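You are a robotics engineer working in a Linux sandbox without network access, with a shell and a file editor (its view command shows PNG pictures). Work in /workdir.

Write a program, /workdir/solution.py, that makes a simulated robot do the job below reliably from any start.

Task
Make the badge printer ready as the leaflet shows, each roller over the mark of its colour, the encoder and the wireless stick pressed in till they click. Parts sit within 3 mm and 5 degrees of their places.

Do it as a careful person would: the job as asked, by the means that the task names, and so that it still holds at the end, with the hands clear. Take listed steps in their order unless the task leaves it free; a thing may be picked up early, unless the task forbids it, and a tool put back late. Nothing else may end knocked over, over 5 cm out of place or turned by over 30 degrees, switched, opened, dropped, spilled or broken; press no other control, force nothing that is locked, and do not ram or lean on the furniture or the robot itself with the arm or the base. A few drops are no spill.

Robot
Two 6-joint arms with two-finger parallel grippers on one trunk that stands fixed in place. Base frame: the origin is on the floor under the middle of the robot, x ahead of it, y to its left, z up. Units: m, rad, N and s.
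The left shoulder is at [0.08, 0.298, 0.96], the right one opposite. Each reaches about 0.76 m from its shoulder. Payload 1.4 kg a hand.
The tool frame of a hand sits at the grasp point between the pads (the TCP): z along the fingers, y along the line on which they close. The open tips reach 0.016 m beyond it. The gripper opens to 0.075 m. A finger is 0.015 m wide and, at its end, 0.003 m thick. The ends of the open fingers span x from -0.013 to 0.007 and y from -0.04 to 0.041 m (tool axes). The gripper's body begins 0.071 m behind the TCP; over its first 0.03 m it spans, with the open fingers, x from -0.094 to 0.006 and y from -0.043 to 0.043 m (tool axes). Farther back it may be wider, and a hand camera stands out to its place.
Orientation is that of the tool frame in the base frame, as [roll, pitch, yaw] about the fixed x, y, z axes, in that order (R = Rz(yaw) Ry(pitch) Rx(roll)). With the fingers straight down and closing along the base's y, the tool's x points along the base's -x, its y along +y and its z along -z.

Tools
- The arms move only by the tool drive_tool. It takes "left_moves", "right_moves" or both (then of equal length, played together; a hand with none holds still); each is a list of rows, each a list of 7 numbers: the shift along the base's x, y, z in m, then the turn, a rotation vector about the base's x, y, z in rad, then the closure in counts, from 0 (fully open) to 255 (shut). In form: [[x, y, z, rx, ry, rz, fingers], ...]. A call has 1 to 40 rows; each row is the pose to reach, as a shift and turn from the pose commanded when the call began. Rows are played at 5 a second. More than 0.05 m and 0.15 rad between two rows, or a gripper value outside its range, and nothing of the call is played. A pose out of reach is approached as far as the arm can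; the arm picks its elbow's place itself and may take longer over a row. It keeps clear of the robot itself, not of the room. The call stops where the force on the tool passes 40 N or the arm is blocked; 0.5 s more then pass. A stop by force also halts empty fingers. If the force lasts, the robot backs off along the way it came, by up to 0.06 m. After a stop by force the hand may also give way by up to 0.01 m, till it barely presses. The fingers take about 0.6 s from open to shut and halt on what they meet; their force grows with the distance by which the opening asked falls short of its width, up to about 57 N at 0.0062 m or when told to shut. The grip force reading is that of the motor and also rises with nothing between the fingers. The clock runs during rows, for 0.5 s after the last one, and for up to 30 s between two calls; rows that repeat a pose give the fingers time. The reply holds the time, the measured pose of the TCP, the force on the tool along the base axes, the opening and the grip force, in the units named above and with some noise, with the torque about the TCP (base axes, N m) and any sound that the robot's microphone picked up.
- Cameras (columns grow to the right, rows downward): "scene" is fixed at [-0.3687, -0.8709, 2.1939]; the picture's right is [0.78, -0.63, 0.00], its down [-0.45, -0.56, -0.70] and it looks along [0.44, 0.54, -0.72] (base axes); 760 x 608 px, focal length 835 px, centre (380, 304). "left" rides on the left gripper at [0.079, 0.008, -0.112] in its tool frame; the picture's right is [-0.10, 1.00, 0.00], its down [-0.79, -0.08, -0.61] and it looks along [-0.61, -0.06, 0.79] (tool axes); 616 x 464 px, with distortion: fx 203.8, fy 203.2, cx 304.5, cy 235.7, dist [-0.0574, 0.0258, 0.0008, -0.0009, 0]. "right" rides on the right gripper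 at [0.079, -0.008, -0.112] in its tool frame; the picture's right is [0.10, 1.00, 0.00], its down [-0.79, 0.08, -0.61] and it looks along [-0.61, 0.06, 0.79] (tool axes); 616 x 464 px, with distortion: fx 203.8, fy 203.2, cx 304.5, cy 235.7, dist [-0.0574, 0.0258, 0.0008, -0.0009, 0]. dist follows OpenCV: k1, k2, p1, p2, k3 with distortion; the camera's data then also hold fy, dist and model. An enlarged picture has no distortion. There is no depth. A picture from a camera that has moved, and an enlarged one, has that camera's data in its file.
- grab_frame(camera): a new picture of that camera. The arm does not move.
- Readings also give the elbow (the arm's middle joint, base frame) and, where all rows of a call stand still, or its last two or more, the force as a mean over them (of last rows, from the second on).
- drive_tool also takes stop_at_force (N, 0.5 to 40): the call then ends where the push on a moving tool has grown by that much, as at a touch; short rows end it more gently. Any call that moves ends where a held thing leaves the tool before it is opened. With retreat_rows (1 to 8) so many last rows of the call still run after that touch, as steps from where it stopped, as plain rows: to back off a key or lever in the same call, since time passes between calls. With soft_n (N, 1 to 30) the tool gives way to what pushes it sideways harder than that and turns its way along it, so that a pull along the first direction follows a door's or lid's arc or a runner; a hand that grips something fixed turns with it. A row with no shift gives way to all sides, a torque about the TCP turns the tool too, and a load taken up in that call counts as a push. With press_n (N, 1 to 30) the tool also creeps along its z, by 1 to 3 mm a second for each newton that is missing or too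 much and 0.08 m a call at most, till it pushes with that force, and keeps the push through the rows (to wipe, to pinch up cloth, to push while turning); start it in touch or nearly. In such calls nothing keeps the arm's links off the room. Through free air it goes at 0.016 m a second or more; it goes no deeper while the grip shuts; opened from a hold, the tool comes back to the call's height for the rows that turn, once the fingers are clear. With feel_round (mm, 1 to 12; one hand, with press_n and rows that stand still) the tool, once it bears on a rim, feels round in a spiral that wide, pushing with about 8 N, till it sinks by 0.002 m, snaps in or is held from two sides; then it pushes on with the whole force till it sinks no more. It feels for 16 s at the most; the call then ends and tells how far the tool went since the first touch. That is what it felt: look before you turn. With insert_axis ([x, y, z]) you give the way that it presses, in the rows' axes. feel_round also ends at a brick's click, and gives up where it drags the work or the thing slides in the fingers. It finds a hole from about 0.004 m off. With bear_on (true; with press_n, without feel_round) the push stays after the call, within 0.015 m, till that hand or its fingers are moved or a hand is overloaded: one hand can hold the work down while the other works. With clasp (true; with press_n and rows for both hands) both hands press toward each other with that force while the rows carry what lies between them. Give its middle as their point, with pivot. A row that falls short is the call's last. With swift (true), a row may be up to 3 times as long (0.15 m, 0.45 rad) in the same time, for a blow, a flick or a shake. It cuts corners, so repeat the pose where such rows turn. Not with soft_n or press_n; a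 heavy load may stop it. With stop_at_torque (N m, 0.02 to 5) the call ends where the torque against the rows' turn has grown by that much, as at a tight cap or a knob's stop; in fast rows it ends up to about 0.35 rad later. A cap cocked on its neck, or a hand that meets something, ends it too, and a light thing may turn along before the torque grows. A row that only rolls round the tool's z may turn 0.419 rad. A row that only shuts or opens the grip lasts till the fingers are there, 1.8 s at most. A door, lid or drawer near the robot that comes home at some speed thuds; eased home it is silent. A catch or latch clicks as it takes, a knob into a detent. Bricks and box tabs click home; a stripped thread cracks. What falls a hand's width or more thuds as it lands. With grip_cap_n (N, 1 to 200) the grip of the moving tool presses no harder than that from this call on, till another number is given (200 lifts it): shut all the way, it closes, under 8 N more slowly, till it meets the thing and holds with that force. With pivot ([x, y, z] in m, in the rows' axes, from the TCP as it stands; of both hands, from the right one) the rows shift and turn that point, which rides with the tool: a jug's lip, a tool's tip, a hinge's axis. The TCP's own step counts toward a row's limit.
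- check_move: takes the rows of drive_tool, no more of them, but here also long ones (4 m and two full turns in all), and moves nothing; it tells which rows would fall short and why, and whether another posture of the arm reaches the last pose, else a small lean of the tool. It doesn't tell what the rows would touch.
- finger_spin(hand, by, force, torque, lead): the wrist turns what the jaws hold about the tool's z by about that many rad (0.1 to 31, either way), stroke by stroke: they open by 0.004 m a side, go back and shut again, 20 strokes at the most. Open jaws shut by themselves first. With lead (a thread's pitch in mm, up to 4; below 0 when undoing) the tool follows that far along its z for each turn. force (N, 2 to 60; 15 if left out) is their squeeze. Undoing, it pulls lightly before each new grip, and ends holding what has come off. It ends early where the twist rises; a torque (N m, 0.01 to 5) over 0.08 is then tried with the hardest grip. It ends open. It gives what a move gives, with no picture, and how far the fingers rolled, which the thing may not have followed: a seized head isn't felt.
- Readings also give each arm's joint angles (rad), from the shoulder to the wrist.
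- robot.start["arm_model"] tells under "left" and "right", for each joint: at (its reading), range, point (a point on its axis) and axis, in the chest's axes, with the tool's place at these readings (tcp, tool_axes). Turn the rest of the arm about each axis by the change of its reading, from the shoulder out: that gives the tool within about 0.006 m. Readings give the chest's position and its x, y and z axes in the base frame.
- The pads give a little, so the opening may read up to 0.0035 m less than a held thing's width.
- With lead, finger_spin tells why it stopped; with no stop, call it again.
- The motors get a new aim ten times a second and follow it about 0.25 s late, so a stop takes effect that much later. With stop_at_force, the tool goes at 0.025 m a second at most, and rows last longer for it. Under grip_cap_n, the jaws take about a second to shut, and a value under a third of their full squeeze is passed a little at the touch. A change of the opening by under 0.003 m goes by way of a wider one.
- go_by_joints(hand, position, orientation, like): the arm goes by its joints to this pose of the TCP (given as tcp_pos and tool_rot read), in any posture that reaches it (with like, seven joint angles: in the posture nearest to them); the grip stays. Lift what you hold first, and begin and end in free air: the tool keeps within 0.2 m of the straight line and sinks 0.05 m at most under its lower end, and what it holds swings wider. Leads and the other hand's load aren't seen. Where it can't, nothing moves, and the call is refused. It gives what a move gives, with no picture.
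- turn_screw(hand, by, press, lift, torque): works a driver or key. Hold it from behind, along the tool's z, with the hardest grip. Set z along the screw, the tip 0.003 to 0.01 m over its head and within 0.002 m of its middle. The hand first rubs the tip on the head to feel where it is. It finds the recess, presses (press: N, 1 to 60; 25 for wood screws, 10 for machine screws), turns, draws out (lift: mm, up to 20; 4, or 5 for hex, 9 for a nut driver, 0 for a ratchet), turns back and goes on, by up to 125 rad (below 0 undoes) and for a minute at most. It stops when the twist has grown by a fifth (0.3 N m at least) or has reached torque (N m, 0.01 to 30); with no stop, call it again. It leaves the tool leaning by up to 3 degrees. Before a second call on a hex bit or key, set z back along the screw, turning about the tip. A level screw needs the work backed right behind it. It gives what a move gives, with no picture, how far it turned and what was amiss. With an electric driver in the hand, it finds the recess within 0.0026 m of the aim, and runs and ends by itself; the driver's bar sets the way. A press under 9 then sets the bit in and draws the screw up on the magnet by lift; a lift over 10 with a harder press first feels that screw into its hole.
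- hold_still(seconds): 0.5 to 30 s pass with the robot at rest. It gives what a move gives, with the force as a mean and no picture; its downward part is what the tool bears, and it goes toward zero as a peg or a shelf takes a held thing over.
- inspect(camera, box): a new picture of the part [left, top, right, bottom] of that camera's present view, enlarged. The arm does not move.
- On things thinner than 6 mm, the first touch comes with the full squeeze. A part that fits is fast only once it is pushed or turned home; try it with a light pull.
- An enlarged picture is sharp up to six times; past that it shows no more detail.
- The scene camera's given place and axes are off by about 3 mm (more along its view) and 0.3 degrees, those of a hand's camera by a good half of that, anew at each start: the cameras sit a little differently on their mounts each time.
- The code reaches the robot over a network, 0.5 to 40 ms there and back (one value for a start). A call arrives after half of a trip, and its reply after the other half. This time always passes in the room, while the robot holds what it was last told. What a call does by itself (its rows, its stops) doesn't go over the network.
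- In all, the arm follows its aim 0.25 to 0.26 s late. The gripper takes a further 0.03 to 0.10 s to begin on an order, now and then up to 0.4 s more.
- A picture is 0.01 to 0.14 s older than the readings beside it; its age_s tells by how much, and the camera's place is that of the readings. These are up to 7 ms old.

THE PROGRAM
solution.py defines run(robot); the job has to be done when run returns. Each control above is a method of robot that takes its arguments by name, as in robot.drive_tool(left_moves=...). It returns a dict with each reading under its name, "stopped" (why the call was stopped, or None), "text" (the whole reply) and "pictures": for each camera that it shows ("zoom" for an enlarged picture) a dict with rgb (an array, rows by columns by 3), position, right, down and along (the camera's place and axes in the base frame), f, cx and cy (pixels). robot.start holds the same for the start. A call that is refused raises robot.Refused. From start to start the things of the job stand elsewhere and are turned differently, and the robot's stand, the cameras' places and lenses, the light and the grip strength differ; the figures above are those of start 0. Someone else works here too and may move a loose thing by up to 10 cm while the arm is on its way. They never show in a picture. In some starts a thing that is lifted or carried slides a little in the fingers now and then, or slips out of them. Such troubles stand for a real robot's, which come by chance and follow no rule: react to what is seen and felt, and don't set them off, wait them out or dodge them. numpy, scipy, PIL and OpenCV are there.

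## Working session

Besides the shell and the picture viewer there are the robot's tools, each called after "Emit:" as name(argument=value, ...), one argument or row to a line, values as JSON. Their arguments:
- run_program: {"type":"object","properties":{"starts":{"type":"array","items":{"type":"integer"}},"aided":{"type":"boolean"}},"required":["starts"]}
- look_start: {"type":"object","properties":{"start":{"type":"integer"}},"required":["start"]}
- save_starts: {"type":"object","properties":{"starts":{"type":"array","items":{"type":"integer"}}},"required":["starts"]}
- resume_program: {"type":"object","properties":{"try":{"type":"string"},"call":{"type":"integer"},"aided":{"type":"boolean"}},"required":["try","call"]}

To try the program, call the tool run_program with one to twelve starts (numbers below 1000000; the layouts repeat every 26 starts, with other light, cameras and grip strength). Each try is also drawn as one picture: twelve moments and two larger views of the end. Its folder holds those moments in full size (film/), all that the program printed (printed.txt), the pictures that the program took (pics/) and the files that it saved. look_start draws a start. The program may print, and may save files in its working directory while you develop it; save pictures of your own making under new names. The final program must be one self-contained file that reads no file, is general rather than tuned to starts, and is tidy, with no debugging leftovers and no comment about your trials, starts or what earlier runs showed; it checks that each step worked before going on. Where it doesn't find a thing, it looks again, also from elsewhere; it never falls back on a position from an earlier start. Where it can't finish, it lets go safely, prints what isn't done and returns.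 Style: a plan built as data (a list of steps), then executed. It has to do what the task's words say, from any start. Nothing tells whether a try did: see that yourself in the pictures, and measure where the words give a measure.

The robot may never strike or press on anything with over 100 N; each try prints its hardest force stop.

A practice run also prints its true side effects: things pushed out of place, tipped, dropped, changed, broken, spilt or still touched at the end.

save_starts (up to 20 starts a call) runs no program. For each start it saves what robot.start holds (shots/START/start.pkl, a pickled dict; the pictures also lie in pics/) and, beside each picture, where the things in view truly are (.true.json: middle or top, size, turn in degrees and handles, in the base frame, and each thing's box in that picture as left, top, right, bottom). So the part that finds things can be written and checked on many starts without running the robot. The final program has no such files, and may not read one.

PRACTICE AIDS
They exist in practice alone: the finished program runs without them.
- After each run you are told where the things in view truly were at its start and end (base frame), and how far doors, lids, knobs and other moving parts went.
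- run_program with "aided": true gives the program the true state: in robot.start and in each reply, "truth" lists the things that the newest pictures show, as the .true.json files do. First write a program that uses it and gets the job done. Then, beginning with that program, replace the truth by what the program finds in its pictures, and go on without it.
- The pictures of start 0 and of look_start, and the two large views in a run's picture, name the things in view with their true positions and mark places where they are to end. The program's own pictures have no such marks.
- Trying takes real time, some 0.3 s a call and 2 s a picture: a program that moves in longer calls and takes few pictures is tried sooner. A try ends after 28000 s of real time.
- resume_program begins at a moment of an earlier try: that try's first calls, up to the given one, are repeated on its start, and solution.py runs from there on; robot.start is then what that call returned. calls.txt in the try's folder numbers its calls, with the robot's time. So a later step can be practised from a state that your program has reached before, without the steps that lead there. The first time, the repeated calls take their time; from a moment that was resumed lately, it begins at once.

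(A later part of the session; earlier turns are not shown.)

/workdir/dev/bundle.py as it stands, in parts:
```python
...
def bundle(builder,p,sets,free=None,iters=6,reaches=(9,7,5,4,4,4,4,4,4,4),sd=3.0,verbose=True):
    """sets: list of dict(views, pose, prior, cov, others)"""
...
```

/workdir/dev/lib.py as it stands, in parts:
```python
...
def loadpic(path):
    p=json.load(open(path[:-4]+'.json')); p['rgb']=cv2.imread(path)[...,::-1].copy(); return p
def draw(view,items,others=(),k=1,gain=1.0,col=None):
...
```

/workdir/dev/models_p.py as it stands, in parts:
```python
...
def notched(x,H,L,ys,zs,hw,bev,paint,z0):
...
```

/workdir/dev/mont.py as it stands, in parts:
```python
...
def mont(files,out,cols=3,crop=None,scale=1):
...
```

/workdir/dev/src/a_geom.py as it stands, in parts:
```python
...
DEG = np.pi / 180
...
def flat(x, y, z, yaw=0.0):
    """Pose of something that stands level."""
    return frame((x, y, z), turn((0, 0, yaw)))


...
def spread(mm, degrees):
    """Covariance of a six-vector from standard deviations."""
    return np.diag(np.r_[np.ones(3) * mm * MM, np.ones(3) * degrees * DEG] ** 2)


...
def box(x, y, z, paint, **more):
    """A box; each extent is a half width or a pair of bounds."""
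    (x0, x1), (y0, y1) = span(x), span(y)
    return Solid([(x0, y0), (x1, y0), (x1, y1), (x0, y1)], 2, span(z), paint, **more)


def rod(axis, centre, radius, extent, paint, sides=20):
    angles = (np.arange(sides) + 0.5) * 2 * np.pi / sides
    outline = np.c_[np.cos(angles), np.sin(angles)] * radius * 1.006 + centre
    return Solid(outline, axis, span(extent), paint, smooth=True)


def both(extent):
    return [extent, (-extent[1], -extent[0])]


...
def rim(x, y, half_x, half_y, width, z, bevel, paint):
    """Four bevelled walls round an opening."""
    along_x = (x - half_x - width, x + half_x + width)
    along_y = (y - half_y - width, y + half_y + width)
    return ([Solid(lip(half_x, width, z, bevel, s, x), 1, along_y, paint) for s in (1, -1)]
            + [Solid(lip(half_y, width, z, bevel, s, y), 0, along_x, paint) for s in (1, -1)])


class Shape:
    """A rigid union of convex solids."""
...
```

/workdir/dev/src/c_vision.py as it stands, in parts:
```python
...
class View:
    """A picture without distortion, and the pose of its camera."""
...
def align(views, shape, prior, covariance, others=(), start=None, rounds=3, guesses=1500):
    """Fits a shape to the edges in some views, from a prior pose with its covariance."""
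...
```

```bash
cd /workdir/dev; cat lib.py mont.py bundle.py models_p.py
```

```text
import glob,json,pickle,os,sys,time
_d=os.path.dirname(os.path.abspath(__file__))
for _f in sorted(glob.glob(_d+'/src/*.py')): exec(compile(open(_f).read(),_f,'exec'))
from mont import mont
np.set_printoptions(precision=2,suppress=True,linewidth=170)
def loadpic(path):
    p=json.load(open(path[:-4]+'.json')); p['rgb']=cv2.imread(path)[...,::-1].copy(); return p
def draw(view,items,others=(),k=1,gain=1.0,col=None):
    im=np.clip(view.rgb[...,::-1]*gain,0,255).astype(np.uint8)
    im=cv2.resize(im,None,fx=k,fy=k,interpolation=cv2.INTER_CUBIC)
    for i,(sh,T) in enumerate(items):
        s=Strokes(view,sh,T,[x for j,x in enumerate(items) if j!=i]+list(others))
        for a,t,l in zip(s.at,s.tangent,s.length):
            p=((a-t*l*.25+.5)*k-.5)*16;q=((a+t*l*.25+.5)*k-.5)*16
            cv2.line(im,tuple(int(x) for x in p),tuple(int(x) for x in q),col or [(0,255,0),(255,0,255),(0,255,255),(255,255,0)][i%4],1,cv2.LINE_AA,4)
    return im
import cv2,sys,numpy as np
def mont(files,out,cols=3,crop=None,scale=1):
    ims=[cv2.imread(f) if isinstance(f,str) else f for f in files]
    if crop: ims=[i[crop[1]:crop[3],crop[0]:crop[2]] for i in ims]
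    h=max(i.shape[0] for i in ims);w=max(i.shape[1] for i in ims)
    ims=[cv2.copyMakeBorder(i,0,h-i.shape[0],0,w-i.shape[1],0) for i in ims]
    while len(ims)%cols: ims.append(ims[0]*0)
    m=np.vstack([np.hstack(ims[k:k+cols]) for k in range(0,len(ims),cols)])
    if scale!=1: m=cv2.resize(m,None,fx=scale,fy=scale,interpolation=cv2.INTER_AREA if scale<1 else cv2.INTER_CUBIC)
    cv2.imwrite(out,m)
if __name__=='__main__':
    mont(sys.argv[4:],sys.argv[1],int(sys.argv[2]),scale=float(sys.argv[3]))
from lib import *
def bundle(builder,p,sets,free=None,iters=6,reaches=(9,7,5,4,4,4,4,4,4,4),sd=3.0,verbose=True):
    """sets: list of dict(views, pose, prior, cov, others)"""
    p=dict(p); free=free or list(p)
    for it in range(iters):
        sh=builder(p); dE=[]
        for k in free:
            q=dict(p); q[k]+=1e-4; e=builder(q).edges
            if e.shape!=sh.edges.shape: q[k]-=2e-4; e=2*sh.edges-builder(q).edges
            d=(e-sh.edges)/1e-4; dE.append((d[:,:3]+d[:,3:6])/2)
        dE=np.stack(dE,-1)
        reach=reaches[min(it,len(reaches)-1)]; data=[]
        for s in sets:
            st=[Strokes(v,sh,s['pose'],s.get('others',())) for v in s['views']]
            st=[x for x in st if len(x.at)]
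            if not st: continue
            J=np.concatenate([x.slopes for x in st]); w=np.concatenate([x.weight for x in st])
            pl,sg=np.concatenate([x.edges(reach) for x in st],1)
            G=np.einsum('nk,nkp->np',J[:,:3],dE[np.concatenate([x.piece for x in st])])
            data.append([s,J,G,w,pl,sg,np.zeros(6)])
        dp=np.zeros(len(free))
        for width in np.geomspace(reach/3,0.8,5):
            H=np.eye(len(free))/sd**2*4; b=np.zeros(len(free)); keep=[];tot=0;cnt=0
            for s,J,G,w,pl,sg,x in data:
                miss=pl-(J@x+G@dp)[:,None]; L=sg*np.exp(-.5*(miss/width)**2); T=L.sum(1)+.12
                a=w*L.sum(1)/T/width**2; y=w*(L*pl).sum(1)/T/width**2
                Pi=inv(s['cov']+spread(.01,.002))*4
                A=(J.T*a)@J+Pi; B=(J.T*a)@G; c=J.T@y+Pi@offset(s['pose'],s['prior'])
                Ai=inv(A); H+=(G.T*a)@G-B.T@Ai@B; b+=G.T@y-B.T@Ai@c; keep.append((Ai,B,c))
                tot+=np.minimum(L.sum(1),1)@w;cnt+=w.sum()
            dp=np.linalg.solve(H,b)
            for d,(Ai,B,c) in zip(data,keep): d[6]=Ai@(c-B@dp)
        for d in data: d[0]['pose']=d[0]['pose']@nudge(d[6])
        for k,v in zip(free,dp): p[k]+=v
        if verbose: print('it',it,'quality %.3f'%(tot/cnt),'max step %.2f'%np.abs(dp).max(),flush=True)
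    sig=np.sqrt(np.diag(inv(H)))
    print(', '.join(f'{k}={p[k]:.2f}'+('?' if s>0.15 else '') for k,s in zip(free,sig)))
    return p
def rectify(v,T,o,ex,ey,w,h,k=4):
    U,V=np.meshgrid(np.arange(w*k)/k,np.arange(h*k)/k)
    X=(np.array(o)+U[...,None]*ex+V[...,None]*ey)*MM
    uv=v.project(carry(T,X))[0].astype(np.float32)
    return cv2.remap(v.rgb[...,::-1].copy(),uv,None,cv2.INTER_CUBIC)
# parametric models (dev only)
def notched(x,H,L,ys,zs,hw,bev,paint,z0):
    out=[]
    cuts=[-L]+[v for y in ys for v in (y-hw,y+hw)]+[L]
    for xs in both(x):
        for k in range(0,len(cuts),2):
            a,b=cuts[k],cuts[k+1]
            pts=[(a,z0),(b,z0)]
            pts+=[(b,H-bev[1]),(b-bev[0],H)] if k<len(cuts)-2 else [(b,H)]
            pts+=[(a+bev[0],H),(a,H-bev[1])] if k>0 else [(a,H)]
            out.append(Solid(pts,0,xs,paint))
        for y,z in zip(ys,zs): out.append(box(xs,(y-hw,y+hw),(z0,z),paint))
    return out
PP=dict(bh=58,br=6,dx=62,dy=185,D=62,dr=1.5,my=26,mw=6,mx=26,
 hx=43.6,hy=73.6,hw=2.6,hh=6,hb=1.5,hv=3,ex=15.3,ey=9.3,ew=2.2,eh=6,eb=1.2,ev=2,
 py=-133,ph_x=30.6,ph_y=47.2,pw=3.2,ph=8,pb=2,pv=4,cy=132,cx=30.6,cyy=48.7,cw=3.2,ch=6,cb=2,cv=4,
 ux=-47,uy=132,uhx=2.7,uhy=6.3,uw=3,uh=8,ub=1,uv=1,
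 wi=29,wo=37,wH=22,wL=46,wz=13,wz2=13,whw=3.5,wb=2.5,wv=3,
 si=56,sy=65.5,sx=29.5,sw=2.7,sH=28,sT=36,sb=1.8,sv=4,
 f0=-45,f1=135,fz0=16,fz1=44,l0=-15,l1=35,lz0=20,lz1=40,v0=-95,vs=-9,vw=2,vz0=16,vz1=44)
def printer(p):
    g=type('g',(),p);D=g.D
    s=[box(66,188,(0,g.bh),'beige',fillet=g.br),box(g.dx,g.dy,(g.bh,D),'deck',fillet=g.dr),
       box(g.mx,(g.my-g.mw,g.my+g.mw),(D,D+.2),'red'),box(g.mx,(-g.my-g.mw,-g.my+g.mw),(D,D+.2),'blue')]
    s+=rim(0,0,g.hx,g.hy,g.hw,(D,D+g.hh),(g.hb,g.hv),'black')
    s+=rim(0,0,g.ex,g.ey,g.ew,(D,D+g.eh),(g.eb,g.ev),'grey')
    s+=rim(0,g.py,g.ph_x,g.ph_y,g.pw,(D,D+g.ph),(g.pb,g.pv),'grey')
    s+=rim(0,g.cy,g.cx,g.cyy,g.cw,(D,D+g.ch),(g.cb,g.cv),'teal')
    s+=rim(g.ux,g.uy,g.uhx,g.uhy,g.uw,(D,D+g.uh),(g.ub,g.uv),'steel')
    s+=notched((g.wi,g.wo),D+g.wH,g.wL,(-g.my,g.my),(D+g.wz,D+g.wz2),g.whw,(g.wb,g.wv),'grey',D)
    for k,ys in zip((1,-1),both((g.si,g.sy+g.sw))):
        s+=[box(g.sx,ys,(D,D+g.sH),'grey'),Solid(lip(g.sy,g.sw,(D,D+g.sT),(g.sb,g.sv),k),0,span(g.sx+g.sw),'grey')]
        s+=[Solid(lip(g.sx,g.sw,(D,D+g.sT),(g.sb,g.sv),j),1,ys,'grey') for j in (1,-1)]
    s+=[box((-66.2,-66),(g.f0,g.f1),(g.fz0,g.fz1),'black'),box((-66.35,-66),(g.l0,g.l1),(g.lz0,g.lz1),'olive')]
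    s+=[box((-66.2,-66),(g.v0+k*g.vs-g.vw,g.v0+k*g.vs+g.vw),(g.vz0,g.vz1),'black') for k in range(8)]
    return Shape(s)
```

```bash
cd /workdir/dev; cat t2.py t3.py t4.py exp1.py exp2.py; python -c "
import pickle
d=pickle.load(open('t3.pkl','rb')) if False else None
"; ls ../runs/005_start10 ../runs/005_start10/pics ../runs/006_start13 | head -80
```

```text
from lib import *
exec(open('models_p.py').read())
sh=printer(PP); ims=[]; out={}
for s in (13,14,9):
    d=pickle.load(open(f'../runs/006_start{s}/data.pkl','rb')); P=flat(*d['P'])
    out[s]=[]
    for i,e in enumerate(d['log']):
        h=e['hand'];r=e['read'];tcp=frame(r[h+'_tcp_pos'],from_angles(r[h+'_tool_rot']))
        v=View(e['pics'][0]); A=adjoint(inv(P)@tcp); t=time.time()
        f=align([v],sh,P,A@spread(6,3)@A.T,rounds=5,guesses=4000)
        true=P@inv(f.pose)@tcp
        x=offset(tcp,true); w=offset(e['want'],tcp)
        out[s].append(f)
        if s==13: print(s,i,h[0],postures(SIDES[h],tcp)[0],'err',x[:3]*1000,x[3:]/DEG,'q %.2f %.0f'%(f.quality,f.count),'track',e['want'][:3,:3]@w[:3]*1000,w[3:]/DEG)
        if s==13 and i in (0,1,2,3,17,18): ims.append(draw(v,[(sh,f.pose)],gain=1.4))
    print([round(f.quality,2) for f in out[s]])
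pickle.dump({s:[f.pose for f in o] for s,o in out.items()},open('t2.pkl','wb'))
mont(ims,'m1.png',2)
from bundle import *
exec(open('models_p.py').read().replace("(0,g.bh)","(g.b0,g.bh)"))
PP.update(b0=4,f0=-62,f1=135,l0=-31,l1=20,fz0=14,fz1=42,lz0=18,lz1=38,vz0=15,vz1=43)
sh=printer(PP); sets=[]
for s in (10,9,1,15,44,12,35):
    T=json.load(open(f'../runs/005_start{s}/truth.json'));c=T['badge printer']['centre']
    vs=[View(loadpic(f'../runs/005_start{s}/pics/{k:03d}_zoom.png')) for k in (14,15,16,17)]
    P=flat(c[0],c[1],0.74); f=align(vs[3:],sh,P,spread(7,0.3),rounds=4)
    sets.append(dict(views=vs,pose=f.pose,prior=P,cov=spread(7,.3)))
poses=pickle.load(open('t2.pkl','rb'))
for s in (13,14,9):
    d=pickle.load(open(f'../runs/006_start{s}/data.pkl','rb')); P=flat(*d['P'])
    for e,p in zip(d['log'],poses[s]): sets.append(dict(views=[View(e['pics'][0])],pose=p,prior=p,cov=spread(30,5),tag=s))
p=bundle(printer,PP,sets,free=[k for k in PP if k not in('br','dr','D')],iters=7)
pickle.dump((p,[s['pose'] for s in sets]),open('t3.pkl','wb'))
s=sets[7+2]; a=rectify(s['views'][0],s['pose'],(-66,190,70),np.array([0,-1,0]),np.array([0,0,-1]),380,75)
s=sets[7+18]; b=rectify(s['views'][0],s['pose'],(-66,190,70),np.array([0,-1,0]),np.array([0,0,-1]),380,75)
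sh=printer(p)
cv2.imwrite('m2.png',np.vstack([a,b]))
mont([draw(sets[i]['views'][k],[(sh,sets[i]['pose'])],gain=1.7) for i,k in ((0,1),(3,1),(4,1),(1,2))],'m1.png',2)
from lib import *
L=pickle.load(open(f'../runs/007_start9/data.pkl','rb'))
def grid(p,tcp,ax):
    v=View(p); im=(255*(v.rgb[...,::-1]/255.)**0.55).astype(np.uint8).copy()
    return im
mont([grid(e[k],e['tcp'],0) for e,k in ((L[1],'a'),(L[1],'b'),(L[0],'h'),(L[1],'h'))],'m1.png',2)
for e in L: print(e['a']['f']/norm(e['tcp'][:3,3]-e['a']['position'])/1000,e['b']['f']/norm(e['tcp'][:3,3]-e['a']['position'])/1000)

import pickle
def run(robot):
    T={t['name']:t for t in robot.start['truth']}
    log=[]
    def go(h,pose):
        return robot.go_by_joints(hand=h,position=pose[:3,3].tolist(),orientation=to_angles(pose))
    def snap(h,r,boxes):
        pics=[robot.inspect(camera=h,box=b)['pictures']['zoom'] for b in boxes]
        log.append(dict(hand=h,read={k:v for k,v in r.items() if k not in('pictures','truth')},pics=pics))
    for h,s in SIDES.items():
        go(h,frame((0.1,0.55*s,1.0),hand_rotation(s*1.4,0)))
    r=robot.grab_frame(camera='scene')
    T.update({t['name']:t for t in r['truth']})
    P=np.array(T['badge printer']['centre']); P[2]=0.74
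    rng=np.random.default_rng(1)
    sc=robot.start['pictures']['scene']
    for h,s in SIDES.items():
        n=0
        while n<16:
            yaw=rng.uniform(-100,100)*DEG if n%2 else rng.uniform(-25,25)*DEG; tilt=rng.uniform(-20,55)*DEG
            R=hand_rotation(yaw,tilt,rng.uniform(-10,10)*DEG)
            p=P+[rng.uniform(-0.12,0.0),rng.uniform(-0.15,0.15),rng.uniform(0.14,0.2)]
            pose=frame(p,R); q,m=postures(s,pose)
            cam=p+R@[0.079,0,-0.112]; body=p+R@[-0.094,0,-0.08]
            look=R@[-0.61,0,0.79]
            if m<0.006 or np.any(q<JOINT_LOW+.1) or np.any(q>JOINT_HIGH-.1) or cam[2]<0.87 or body[2]<0.88 or body[0]>P[0]+0.06: continue
            if unit(P+[0,0,0.06]-cam)@look<0.8: continue
            try: r=go(h,pose)
            except robot.Refused as e: print(e); n+=1; continue
            r=robot.hold_still(seconds=0.5)
            snap(h,r,[[108,50,508,350]])
            log[-1]['want']=pose
            if n<4:
                c=View(sc); (u,v),z=c.project(p+R@[0,0,-0.06]); hh=max(0.12*c.f/z,48); w=hh*1.25
                u=np.clip(u,w,760-w); v=np.clip(v,hh,608-hh)
                log[-1]['scene']=robot.inspect(camera='scene',box=[int(u-w),int(v-hh),int(u+w),int(v+hh)])['pictures']['zoom']
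            n+=1
        go(h,frame((0.3,0.4*s,1.0),hand_rotation(0,0)))
        go(h,frame((0.1,0.55*s,1.0),hand_rotation(s*1.4,0)))
    pickle.dump(dict(T=T,log=log,P=P),open('data.pkl','wb'))

import pickle
def run(robot):
    log=[]
    def go(h,pose):
        return robot.go_by_joints(hand=h,position=pose[:3,3].tolist(),orientation=to_angles(pose))
    sc=View(robot.start['pictures']['scene'])
    def zoom(p,rad):
        (u,v),z=sc.project(np.array(p)); hh=max(rad*sc.f/z,48); w=hh*1.25
        u=np.clip(u,w,760-w); v=np.clip(v,hh,608-hh)
        return robot.inspect(camera='scene',box=[int(u-w),int(v-hh),int(u+w),int(v+hh)])['pictures']['zoom']
    go('left',frame((0.1,0.55,1.0),hand_rotation(1.4,0)))
    p=np.array([0.5,-0.2,0.93]); d=unit(p-sc.pose[:3,3])
    for kind,gap in (('side',0),('side',255),('front',255),('front',128),('front',0)):
        if kind=='side':
            y=d; z=unit(np.cross([1,0,0],y)); z*=-np.sign(z[2]); z=turn(y*-0.5)@z; x=np.cross(y,z)
        else:
            x=-d; z=unit(-UP-x*(-UP@x)); y=np.cross(z,x)
        pose=frame(p,np.array([x,y,z]).T); print(postures(-1,pose))
        try: go('right',pose)
        except robot.Refused as e: print(e); continue
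        r=robot.drive_tool(right_moves=[[0,0,0,0,0,0,gap]]*3)
        print(r['right_finger_gap'],r['right_grip_force'])
        pose=frame(r['right_tcp_pos'],from_angles(r['right_tool_rot']))
        log.append(dict(tcp=pose,gap=r['right_finger_gap'],a=zoom(carry(pose,[-.02,0,-.025]),0.04),b=zoom(carry(pose,[-.0,0,-.1]),0.14),
             h=robot.inspect(camera='right',box=[150,150,450,375])['pictures']['zoom']))
    for g in (0,64,128,192,230,245,255,245,230,192,128,64):
        r=robot.drive_tool(right_moves=[[0,0,0,0,0,0,g]]*2); print(g,r['right_finger_gap'],r['right_grip_force'],r['time'])
    pickle.dump(log,open('data.pkl','wb'))
../runs/005_start10:
calls.txt
film
film.png
pics
printed.txt
solution.py
truth.json

../runs/005_start10/pics:
000_left.json
000_left.png
000_right.json
000_right.png
000_scene.json
000_scene.png
003_scene.json
003_scene.png
004_zoom.json
004_zoom.png
005_zoom.json
005_zoom.png
006_zoom.json
006_zoom.png
007_zoom.json
007_zoom.png
008_zoom.json
008_zoom.png
009_zoom.json
009_zoom.png
010_zoom.json
010_zoom.png
011_zoom.json
011_zoom.png
012_zoom.json
012_zoom.png
013_zoom.json
013_zoom.png
014_zoom.json
014_zoom.png
015_zoom.json
015_zoom.png
016_zoom.json
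016_zoom.png
017_zoom.json
017_zoom.png

../runs/006_start13:
calls.txt
data.pkl
film
film.png
pics
printed.txt
solution.py
```

View /workdir/start0/pics/000_scene.png

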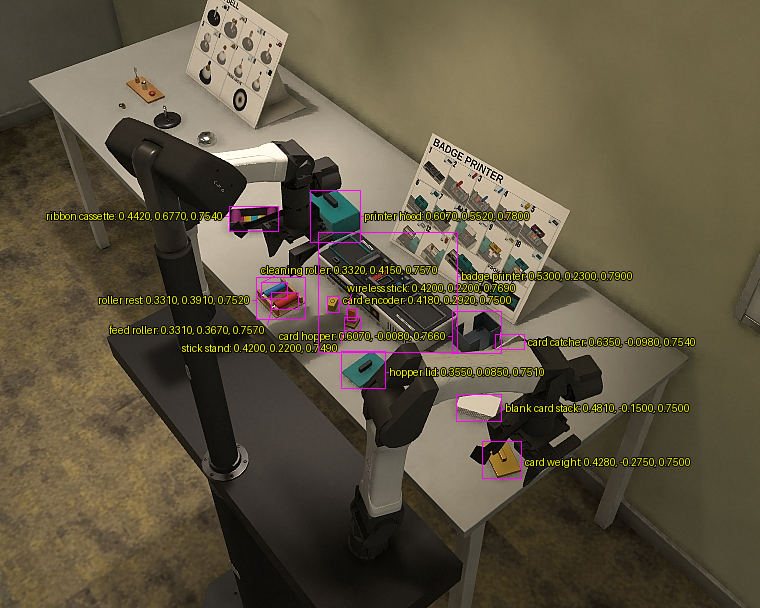

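```bash
cd /workdir/dev; python - <<'E'
from lib import *
R='../runs/005_start%d/pics/%03d_zoom.png'
mont([R%(s,k) for s,k in [(10,4),(10,5),(10,6),(10,7),(10,8),(10,9),(10,10),(10,11),(10,12),(10,13),(9,4),(9,6)]],'m1.png',4,scale=0.62)
import json
print(json.dumps(json.load(open('../runs/005_start10/truth.json')))[:2500])
E
```

```text
{"feed roller": {"name": "feed roller", "centre": [0.411, 0.182, 0.757], "size": [0.022, 0.076, 0.022], "yaw": -118.0, "tilt": 13, "foot_top_z": [0.744, 0.77]}, "cleaning roller": {"name": "cleaning roller", "centre": [0.433, 0.224, 0.757], "size": [0.016, 0.076, 0.016], "yaw": -118.0, "tilt": 12, "foot_top_z": [0.747, 0.766]}, "ribbon cassette": {"name": "ribbon cassette", "centre": [0.419, 0.399, 0.754], "size": [0.13, 0.058, 0.028], "yaw": 89.0, "tilt": 0, "foot_top_z": [0.74, 0.768]}, "printer hood": {"name": "printer hood", "centre": [0.585, 0.445, 0.78], "size": [0.146, 0.086, 0.08], "yaw": 133.0, "tilt": 0, "foot_top_z": [0.74, 0.82]}, "card hopper": {"name": "card hopper", "centre": [0.488, -0.38, 0.766], "size": [0.093, 0.06, 0.052], "yaw": -100.0, "tilt": 0, "foot_top_z": [0.74, 0.792]}, "blank card stack": {"name": "blank card stack", "centre": [0.605, -0.163, 0.75], "size": [0.086, 0.054, 0.02], "yaw": -106.0, "tilt": 0, "foot_top_z": [0.74, 0.76]}, "card weight": {"name": "card weight", "centre": [0.391, -0.183, 0.75], "size": [0.082, 0.052, 0.02], "yaw": 175.0, "tilt": 0, "foot_top_z": [0.74, 0.76]}, "hopper lid": {"name": "hopper lid", "centre": [0.36, -0.02, 0.751], "size": [0.093, 0.06, 0.023], "yaw": -101.0, "tilt": 0, "foot_top_z": [0.74, 0.763]}, "card catcher": {"name": "card catcher", "centre": [0.613, -0.316, 0.754], "size": [0.096, 0.06, 0.028], "yaw": -85.0, "tilt": 0, "foot_top_z": [0.74, 0.768]}, "card encoder":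 {"name": "card encoder", "centre": [0.44, -0.013, 0.75], "size": [0.018, 0.03, 0.02], "yaw": 5.0, "tilt": 0, "foot_top_z": [0.74, 0.76]}, "wireless stick": {"name": "wireless stick", "centre": [0.466, 0.066, 0.769], "size": [0.018, 0.009, 0.038], "yaw": -99.0, "tilt": 0, "foot_top_z": [0.75, 0.788]}, "stick stand": {"name": "stick stand", "centre": [0.466, 0.066, 0.749], "size": [0.029, 0.033, 0.018], "yaw": -99.0, "tilt": 0, "foot_top_z": [0.74, 0.758]}, "roller rest": {"name": "roller rest", "centre": [0.422, 0.203, 0.752], "size": [0.092, 0.084, 0.024], "yaw": -118.0, "tilt": 0, "foot_top_z": [0.74, 0.764]}, "badge printer": {"name": "badge printer", "centre": [0.58, 0.13, 0.79], "size": [0.376, 0.132, 0.1], "yaw": -90.0, "tilt": 0, "foot_top_z": [0.74, 0.84]}}
```

View /workdir/dev/m1.png

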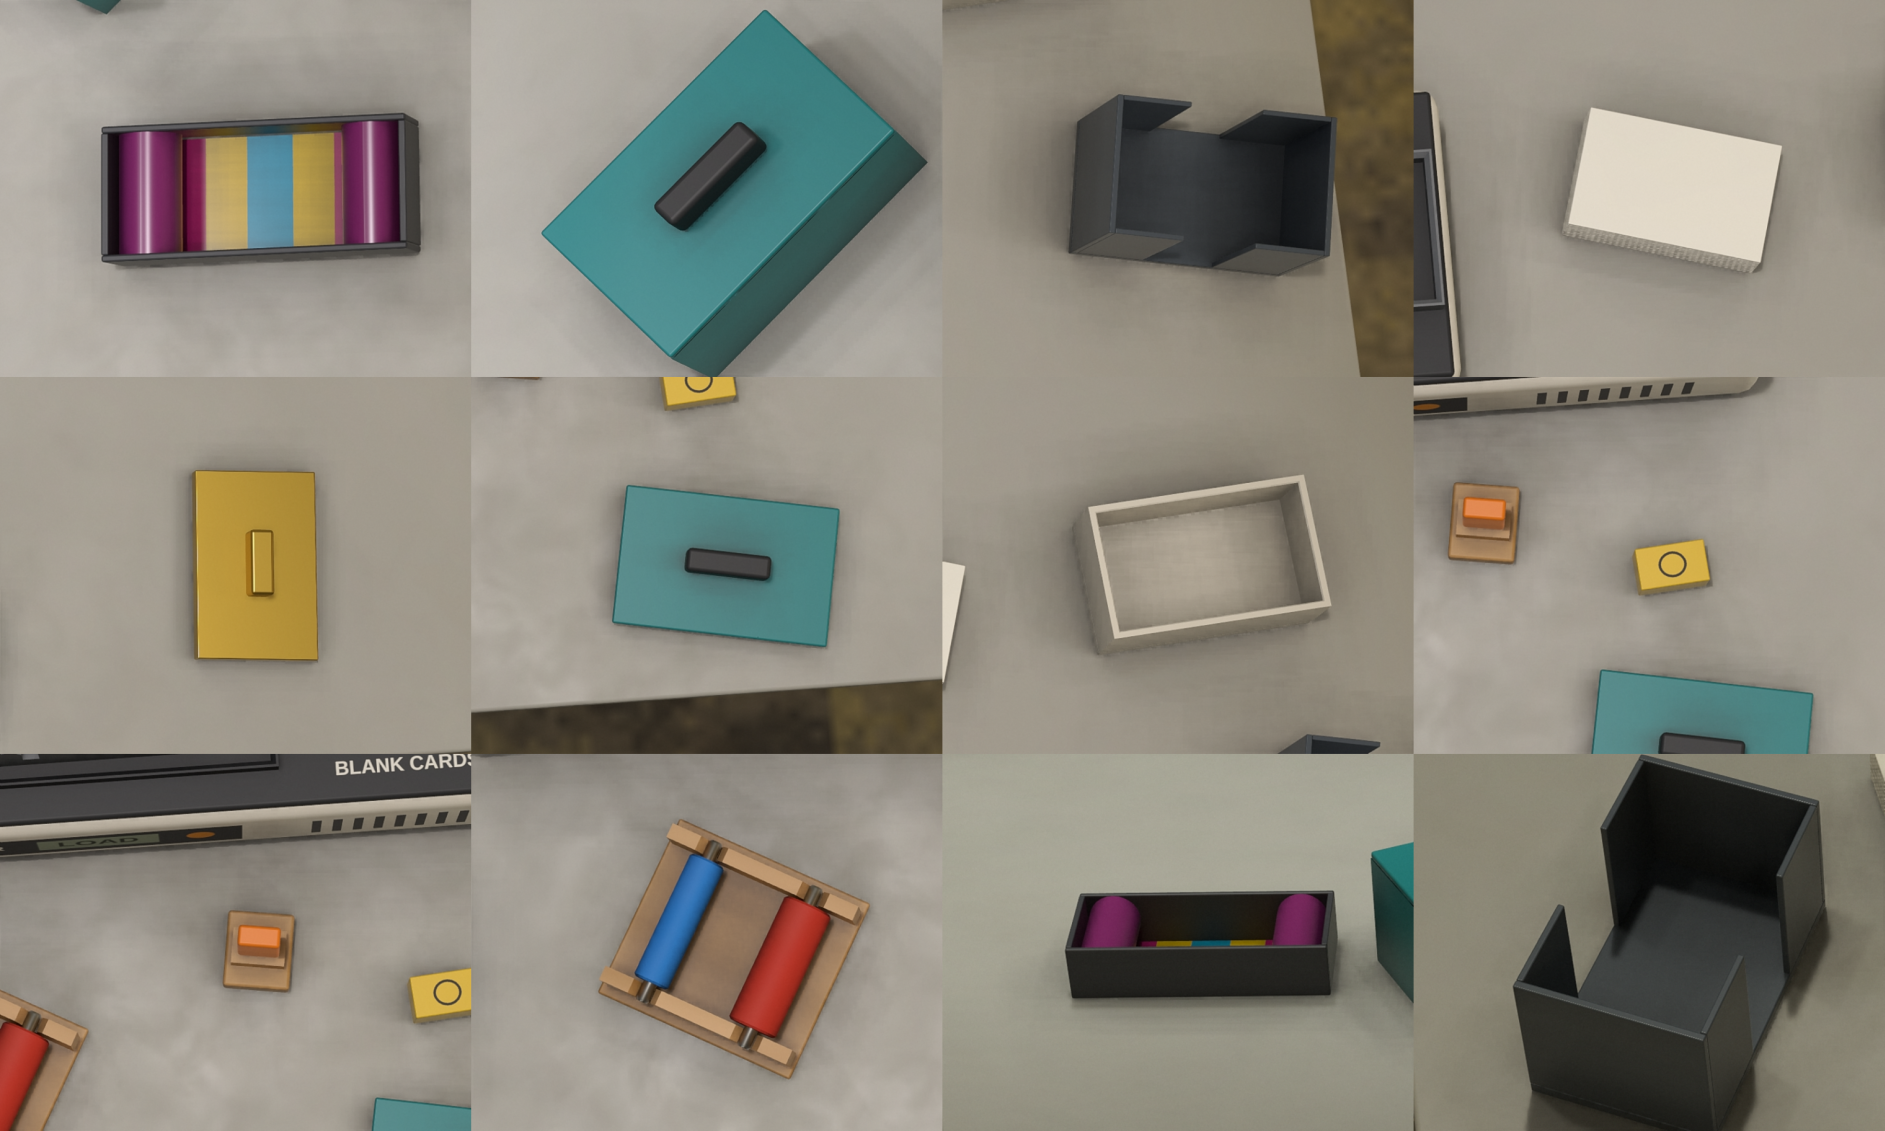

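```bash
cd /workdir/dev; cat > models_q.py <<'E'
exec(open('models_p.py').read())
def tray(hx,hy,h,w,floor,paint):
    return [box(hx,hy,(0,floor),paint)]+[box(x,hy,(0,h),paint) for x in both((hx-w,hx))]+[box(hx,y,(0,h),paint) for y in both((hy-w,hy))]
G=lambda p:type('g',(),p)
def cassette(p):
    g=G(p);s=tray(g.hx,g.hy,g.h,g.w,g.fl,'black')
    s+=[rod(0,(g.y1,g.z1),g.r1,g.hx-g.w,'purple'),rod(0,(-g.y2,g.z2),g.r2,g.hx-g.w,'purple')]
    s+=[box(g.rx,g.c1,(g.fl,g.rz),'cyan')]+[box(g.rx,y,(g.fl,g.rz),'yellow') for y in both((g.c1,g.c2))]+[box(g.rx,y,(g.fl,g.rz),'pink') for y in both((g.c2,g.c3))]
    return Shape(s)
def hood(p):
    g=G(p);return Shape([box(g.hx,g.hy,(0,g.h),'teal'),box(g.kx,g.ky,(g.h-3,g.H),'black',fillet=g.kr)])
def hopper(p):
    g=G(p);s=[box(g.hx,g.hy,(0,g.fl),'slate')]+[box(g.hx,y,(0,g.h),'slate') for y in both((g.hy-g.w,g.hy))]
    s+=[box(x,y,(0,g.h),'slate') for x in both((g.hx-g.w,g.hx)) for y in both((g.sl,g.hy))]
    return Shape(s)
def cards(p):
    g=G(p);return Shape([box(g.hx,g.hy,(0,g.h),'white')])
def weight(p):
    g=G(p);return Shape([box(g.hx,g.hy,(0,g.h),'gold'),box(g.kx,g.ky,(g.h-2,g.H),'gold',fillet=g.kr)])
def lid(p):
    g=G(p);return Shape([box(g.px,g.py,(0,g.z0),'teal'),box(g.hx,g.hy,(g.z0,g.h),'teal'),box(g.kx,g.ky,(g.h-2,g.H),'black',fillet=g.kr)])
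def catcher(p):
    g=G(p);return Shape(tray(g.hx,g.hy,g.h,g.w,g.fl,'beige'))
def encoder(p):
    g=G(p);return Shape([box(g.hx,g.hy,(0,g.h),'yellow')])
def stick(p):
    g=G(p);return Shape([box(g.hx,g.hy,(g.z0,g.h),'orange',fillet=g.kr),box(g.px,g.py,(10,g.z0),'steel'),box(g.bx,g.by,(0,g.bh),'wood')]+rim(0,0,g.ix,g.iy,g.w,(g.bh,g.rh),(g.b,g.v),'wood'))
def rest(p):
    g=G(p);s=[box(g.bx,g.by,(0,g.bh),'wood')]+notched((g.wi,g.wo),g.H,g.L,(-24,24),(14,14),g.hw,(g.b,g.v),'wood',g.bh)
    s+=[rod(0,(-g.y,g.z),g.r1,g.l1,'red'),rod(0,(g.y,g.z),g.r2,g.l2,'blue'),rod(0,(-g.y,g.z),g.ra,g.la,'steel',12),rod(0,(g.y,g.z),g.ra,g.la,'steel',12)]
    return Shape(s)
Q={'ribbon cassette':(4,cassette,dict(hx=29,hy=65,h=28,w=2.5,fl=2.5,y1=48,z1=14,r1=12,y2=48,z2=14,r2=12,rx=25,c1=10,c2=30,c3=37,rz=3.2),['hx','hy','h']),
'printer hood':(5,hood,dict(hx=43,hy=73,h=66,kx=7,ky=25,H=80,kr=2.5),['H']),
'card hopper':(6,hopper,dict(hx=30,hy=46.5,h=52,w=2,fl=2,sl=16),['h']),
'blank card stack':(7,cards,dict(hx=27,hy=43,h=20),['hy']),
'card weight':(8,weight,dict(hx=26,hy=41,h=7,kx=4.5,ky=14,H=20,kr=1),['H']),
'hopper lid':(9,lid,dict(hx=30,hy=46.5,h=9,z0=5,px=27,py=43.5,kx=5,ky=17,H=23,kr=2),['H']),
'card catcher':(10,catcher,dict(hx=30,hy=48,h=28,w=2.5,fl=2.5),['h']),
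'card encoder':(11,encoder,dict(hx=15,hy=9,h=20),[]),
'stick stand':(12,stick,dict(hx=4.5,hy=9,z0=22,h=48,kr=1,px=2.3,py=6,bx=16.5,by=14.5,bh=10,ix=2.6,iy=6.4,w=4,rh=18,b=1,v=1),[]),
'roller rest':(13,rest,dict(bx=42,by=46,bh=4,wi=30.5,wo=37,H=24,L=46,hw=3.5,b=3,v=4,y=24,z=17,r1=11,r2=8,l1=28,l2=28,ra=3,la=38),['bx','by','z'])}
E
cat > t5.py <<'E'
from bundle import *
exec(open('models_q.py').read())
names=sys.argv[1:] or list(Q)
out={};ims=[]
for n in names:
    k,b,p,fixed=Q[n]; sets=[]; sh=b(p)
    for s in (10,9,1,15,44,12,35):
        T=json.load(open(f'../runs/005_start{s}/truth.json'))
        if n not in T: continue
        c=T[n]['centre']; 
        pv=View(loadpic(f'../runs/005_start{s}/pics/017_zoom.png'))
        v=View(loadpic(f'../runs/005_start{s}/pics/{k:03d}_zoom.png'))
        best=None
        for flip in (0,np.pi):
            P=flat(c[0],c[1],0.74,(T[n]['yaw']+90)*DEG+flip); cov=spread(6,.4); cov[5,5]=(1*DEG)**2
            f=align([v],sh,P,cov,rounds=5)
            if best is None or f.quality>best[0].quality: best=(f,P,cov)
        f,P,cov=best
        sets.append(dict(views=[v],pose=f.pose,prior=P,cov=cov))
    print(n); p=bundle(b,p,sets,free=[k for k in p if k not in fixed and k!='kr'],iters=8,reaches=(12,9,7,5,5,4,4,4),verbose=False)
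    sh=b(p)
    ims+=[draw(s['views'][0],[(sh,s['pose'])],gain=1.5) for s in sets[:4]]
    if len(names)<3: ims+=[draw(s['views'][0],[(sh,s['pose'])],gain=1.5) for s in sets[4:6]]
mont(ims,'m1.png',4 if len(names)>2 else 3,scale=0.6 if len(names)>2 else 0.8)
E
python t5.py 'ribbon cassette' 'printer hood' 'card hopper' 'card weight'
```

```text
ribbon cassette
w=2.53, fl=0.58, y1=47.28, z1=15.05, r1=12.22, y2=48.27, z2=14.63, r2=12.88, rx=25.24, c1=10.02, c2=28.15, c3=36.18, rz=1.99
printer hood
hx=42.51, hy=72.76, h=63.97, kx=7.81, ky=23.39
card hopper
hx=30.06, hy=46.34, w=2.07, fl=3.71, sl=15.30
card weight
hx=25.85, hy=40.57, h=9.39, kx=5.06, ky=13.70
```

View /workdir/dev/m1.png

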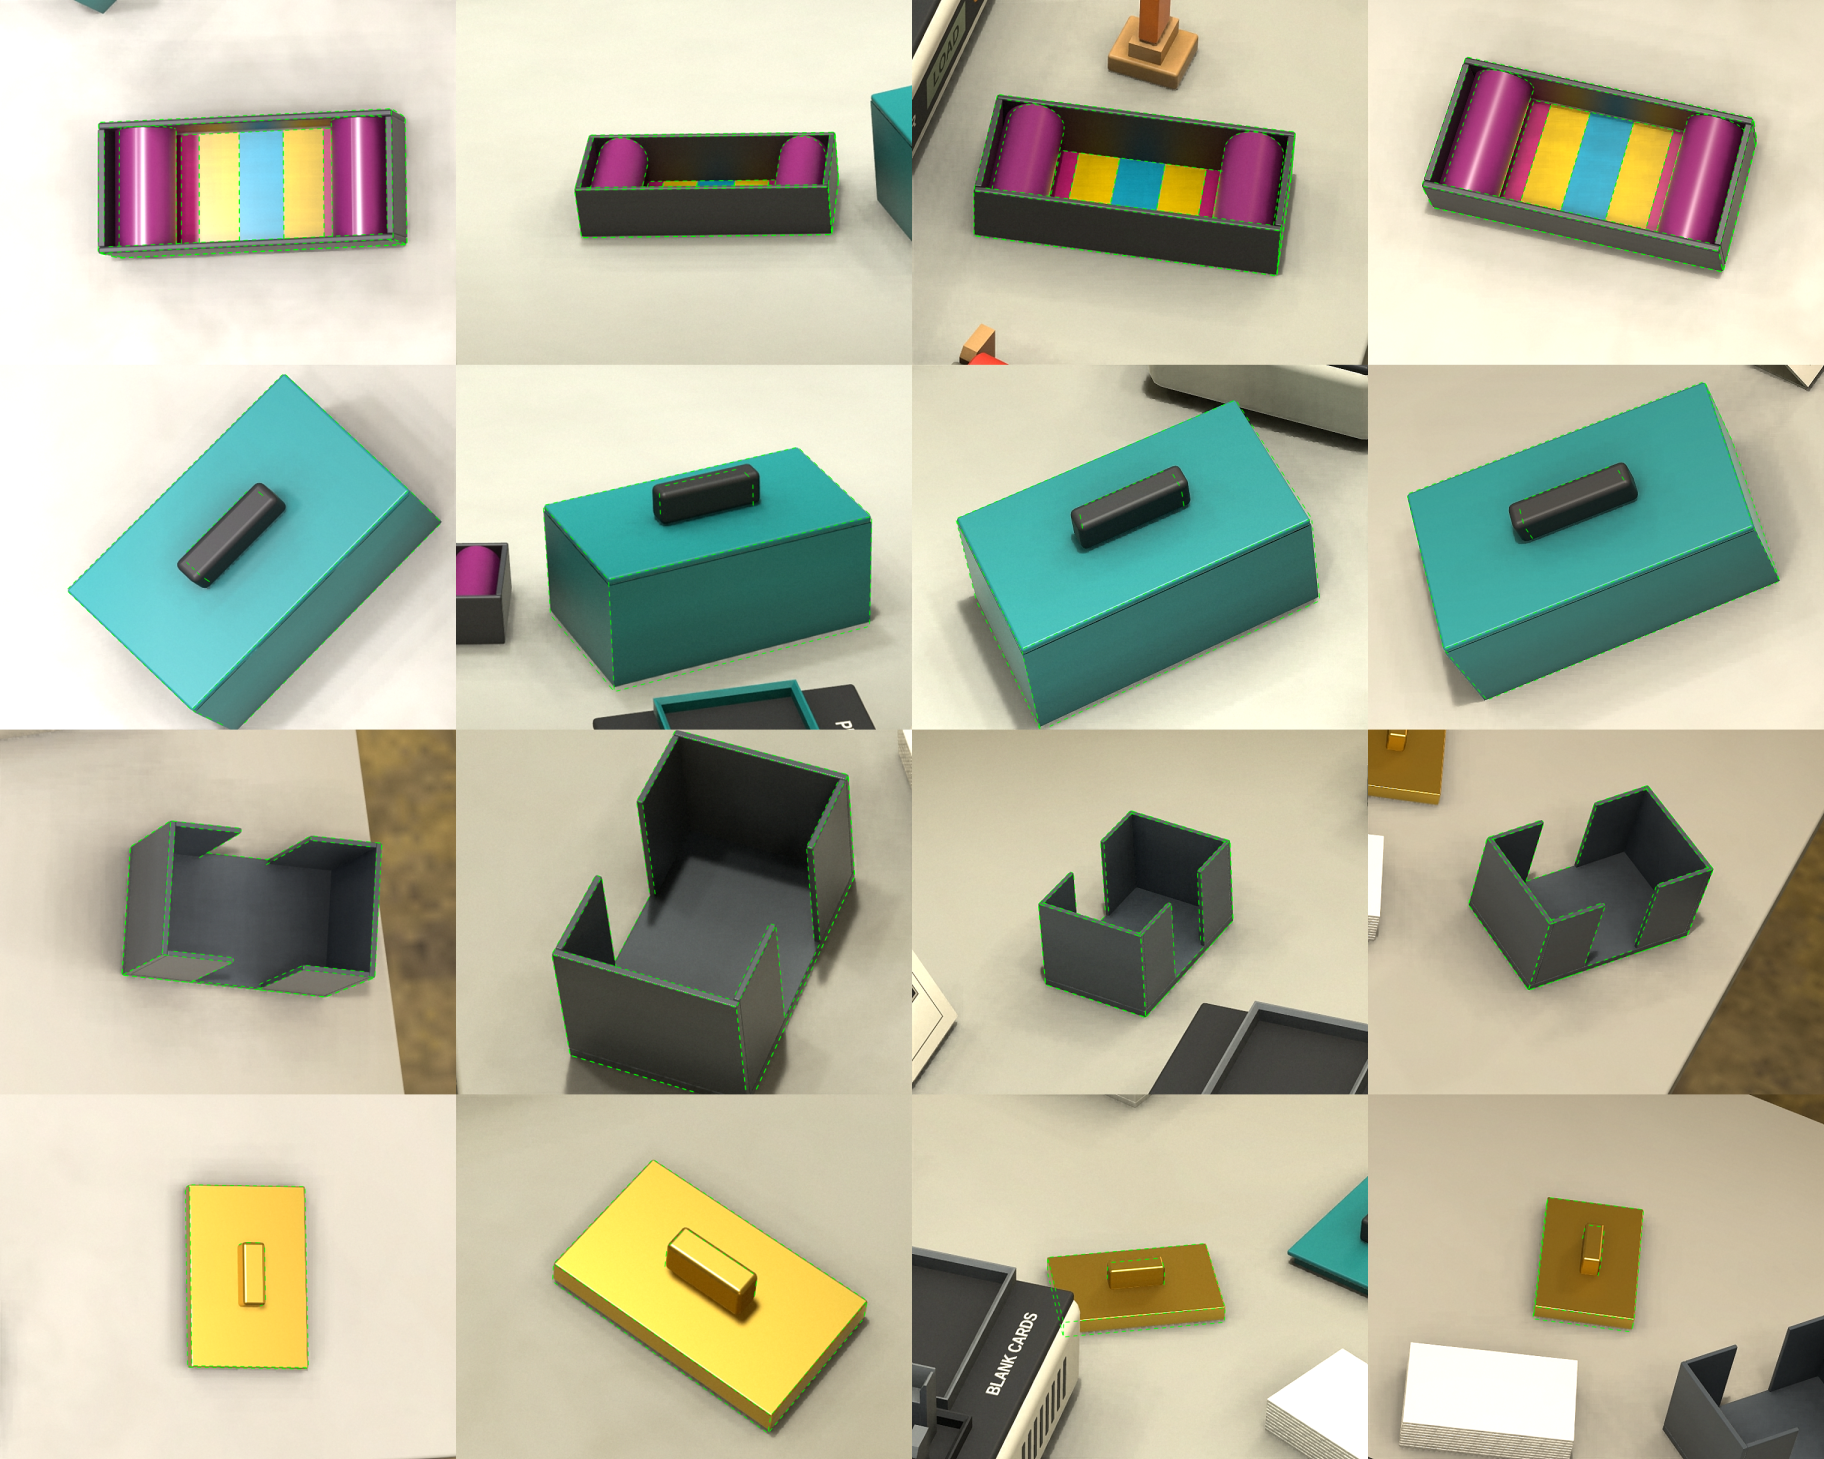

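```bash
cd /workdir/dev; sed -i "s/dict(hx=43,hy=73,h=66,kx=7,ky=25,H=80,kr=2.5),\['H'\]/dict(hx=43,hy=73,h=64,kx=7,ky=27,H=80,kr=3),['hx','hy']/; s/dict(hx=26,hy=41,h=7,kx=4.5,ky=14,H=20,kr=1),\['H'\]/dict(hx=26,hy=41,h=8,kx=5,ky=14,H=20,kr=1.5),['hx','hy']/; s/px=27,py=43.5,kx=5,ky=17,H=23,kr=2),\['H'\]/px=27,py=43.5,kx=5,ky=18,H=23,kr=2),['hx','hy']/" models_q.py; python t5.py 'printer hood' 'card weight' 'hopper lid' 'card catcher' 'blank card stack' 'card encoder'; cp m1.png m2.png;  python t5.py 'stick stand' 'roller rest'
```

```text
printer hood
h=61.42, kx=6.91, ky=27.96, H=79.95
card weight
h=9.49, kx=5.05, ky=14.00, H=21.47
hopper lid
h=7.56, z0=4.92, px=28.86, py=44.89, kx=4.88, ky=18.11, H=22.06
card catcher
hx=29.97, hy=48.08, w=2.71, fl=2.50?
blank card stack
hx=27.07, h=19.63
card encoder
hx=14.87, hy=8.86, h=19.59
stick stand
hx=4.34, hy=8.91, z0=18.30?, h=48.27, px=3.55?, py=6.86?, bx=16.50, by=14.15, bh=10.06, ix=2.25?, iy=6.12?, w=5.44?, rh=19.03, b=2.34?, v=1.61?
roller rest
bh=3.77, wi=30.52, wo=37.14, H=24.18, L=44.11, hw=3.47, b=2.98, v=4.08, y=24.62, r1=11.85, r2=8.00, l1=28.32, l2=28.19, ra=2.06, la=38.15
```

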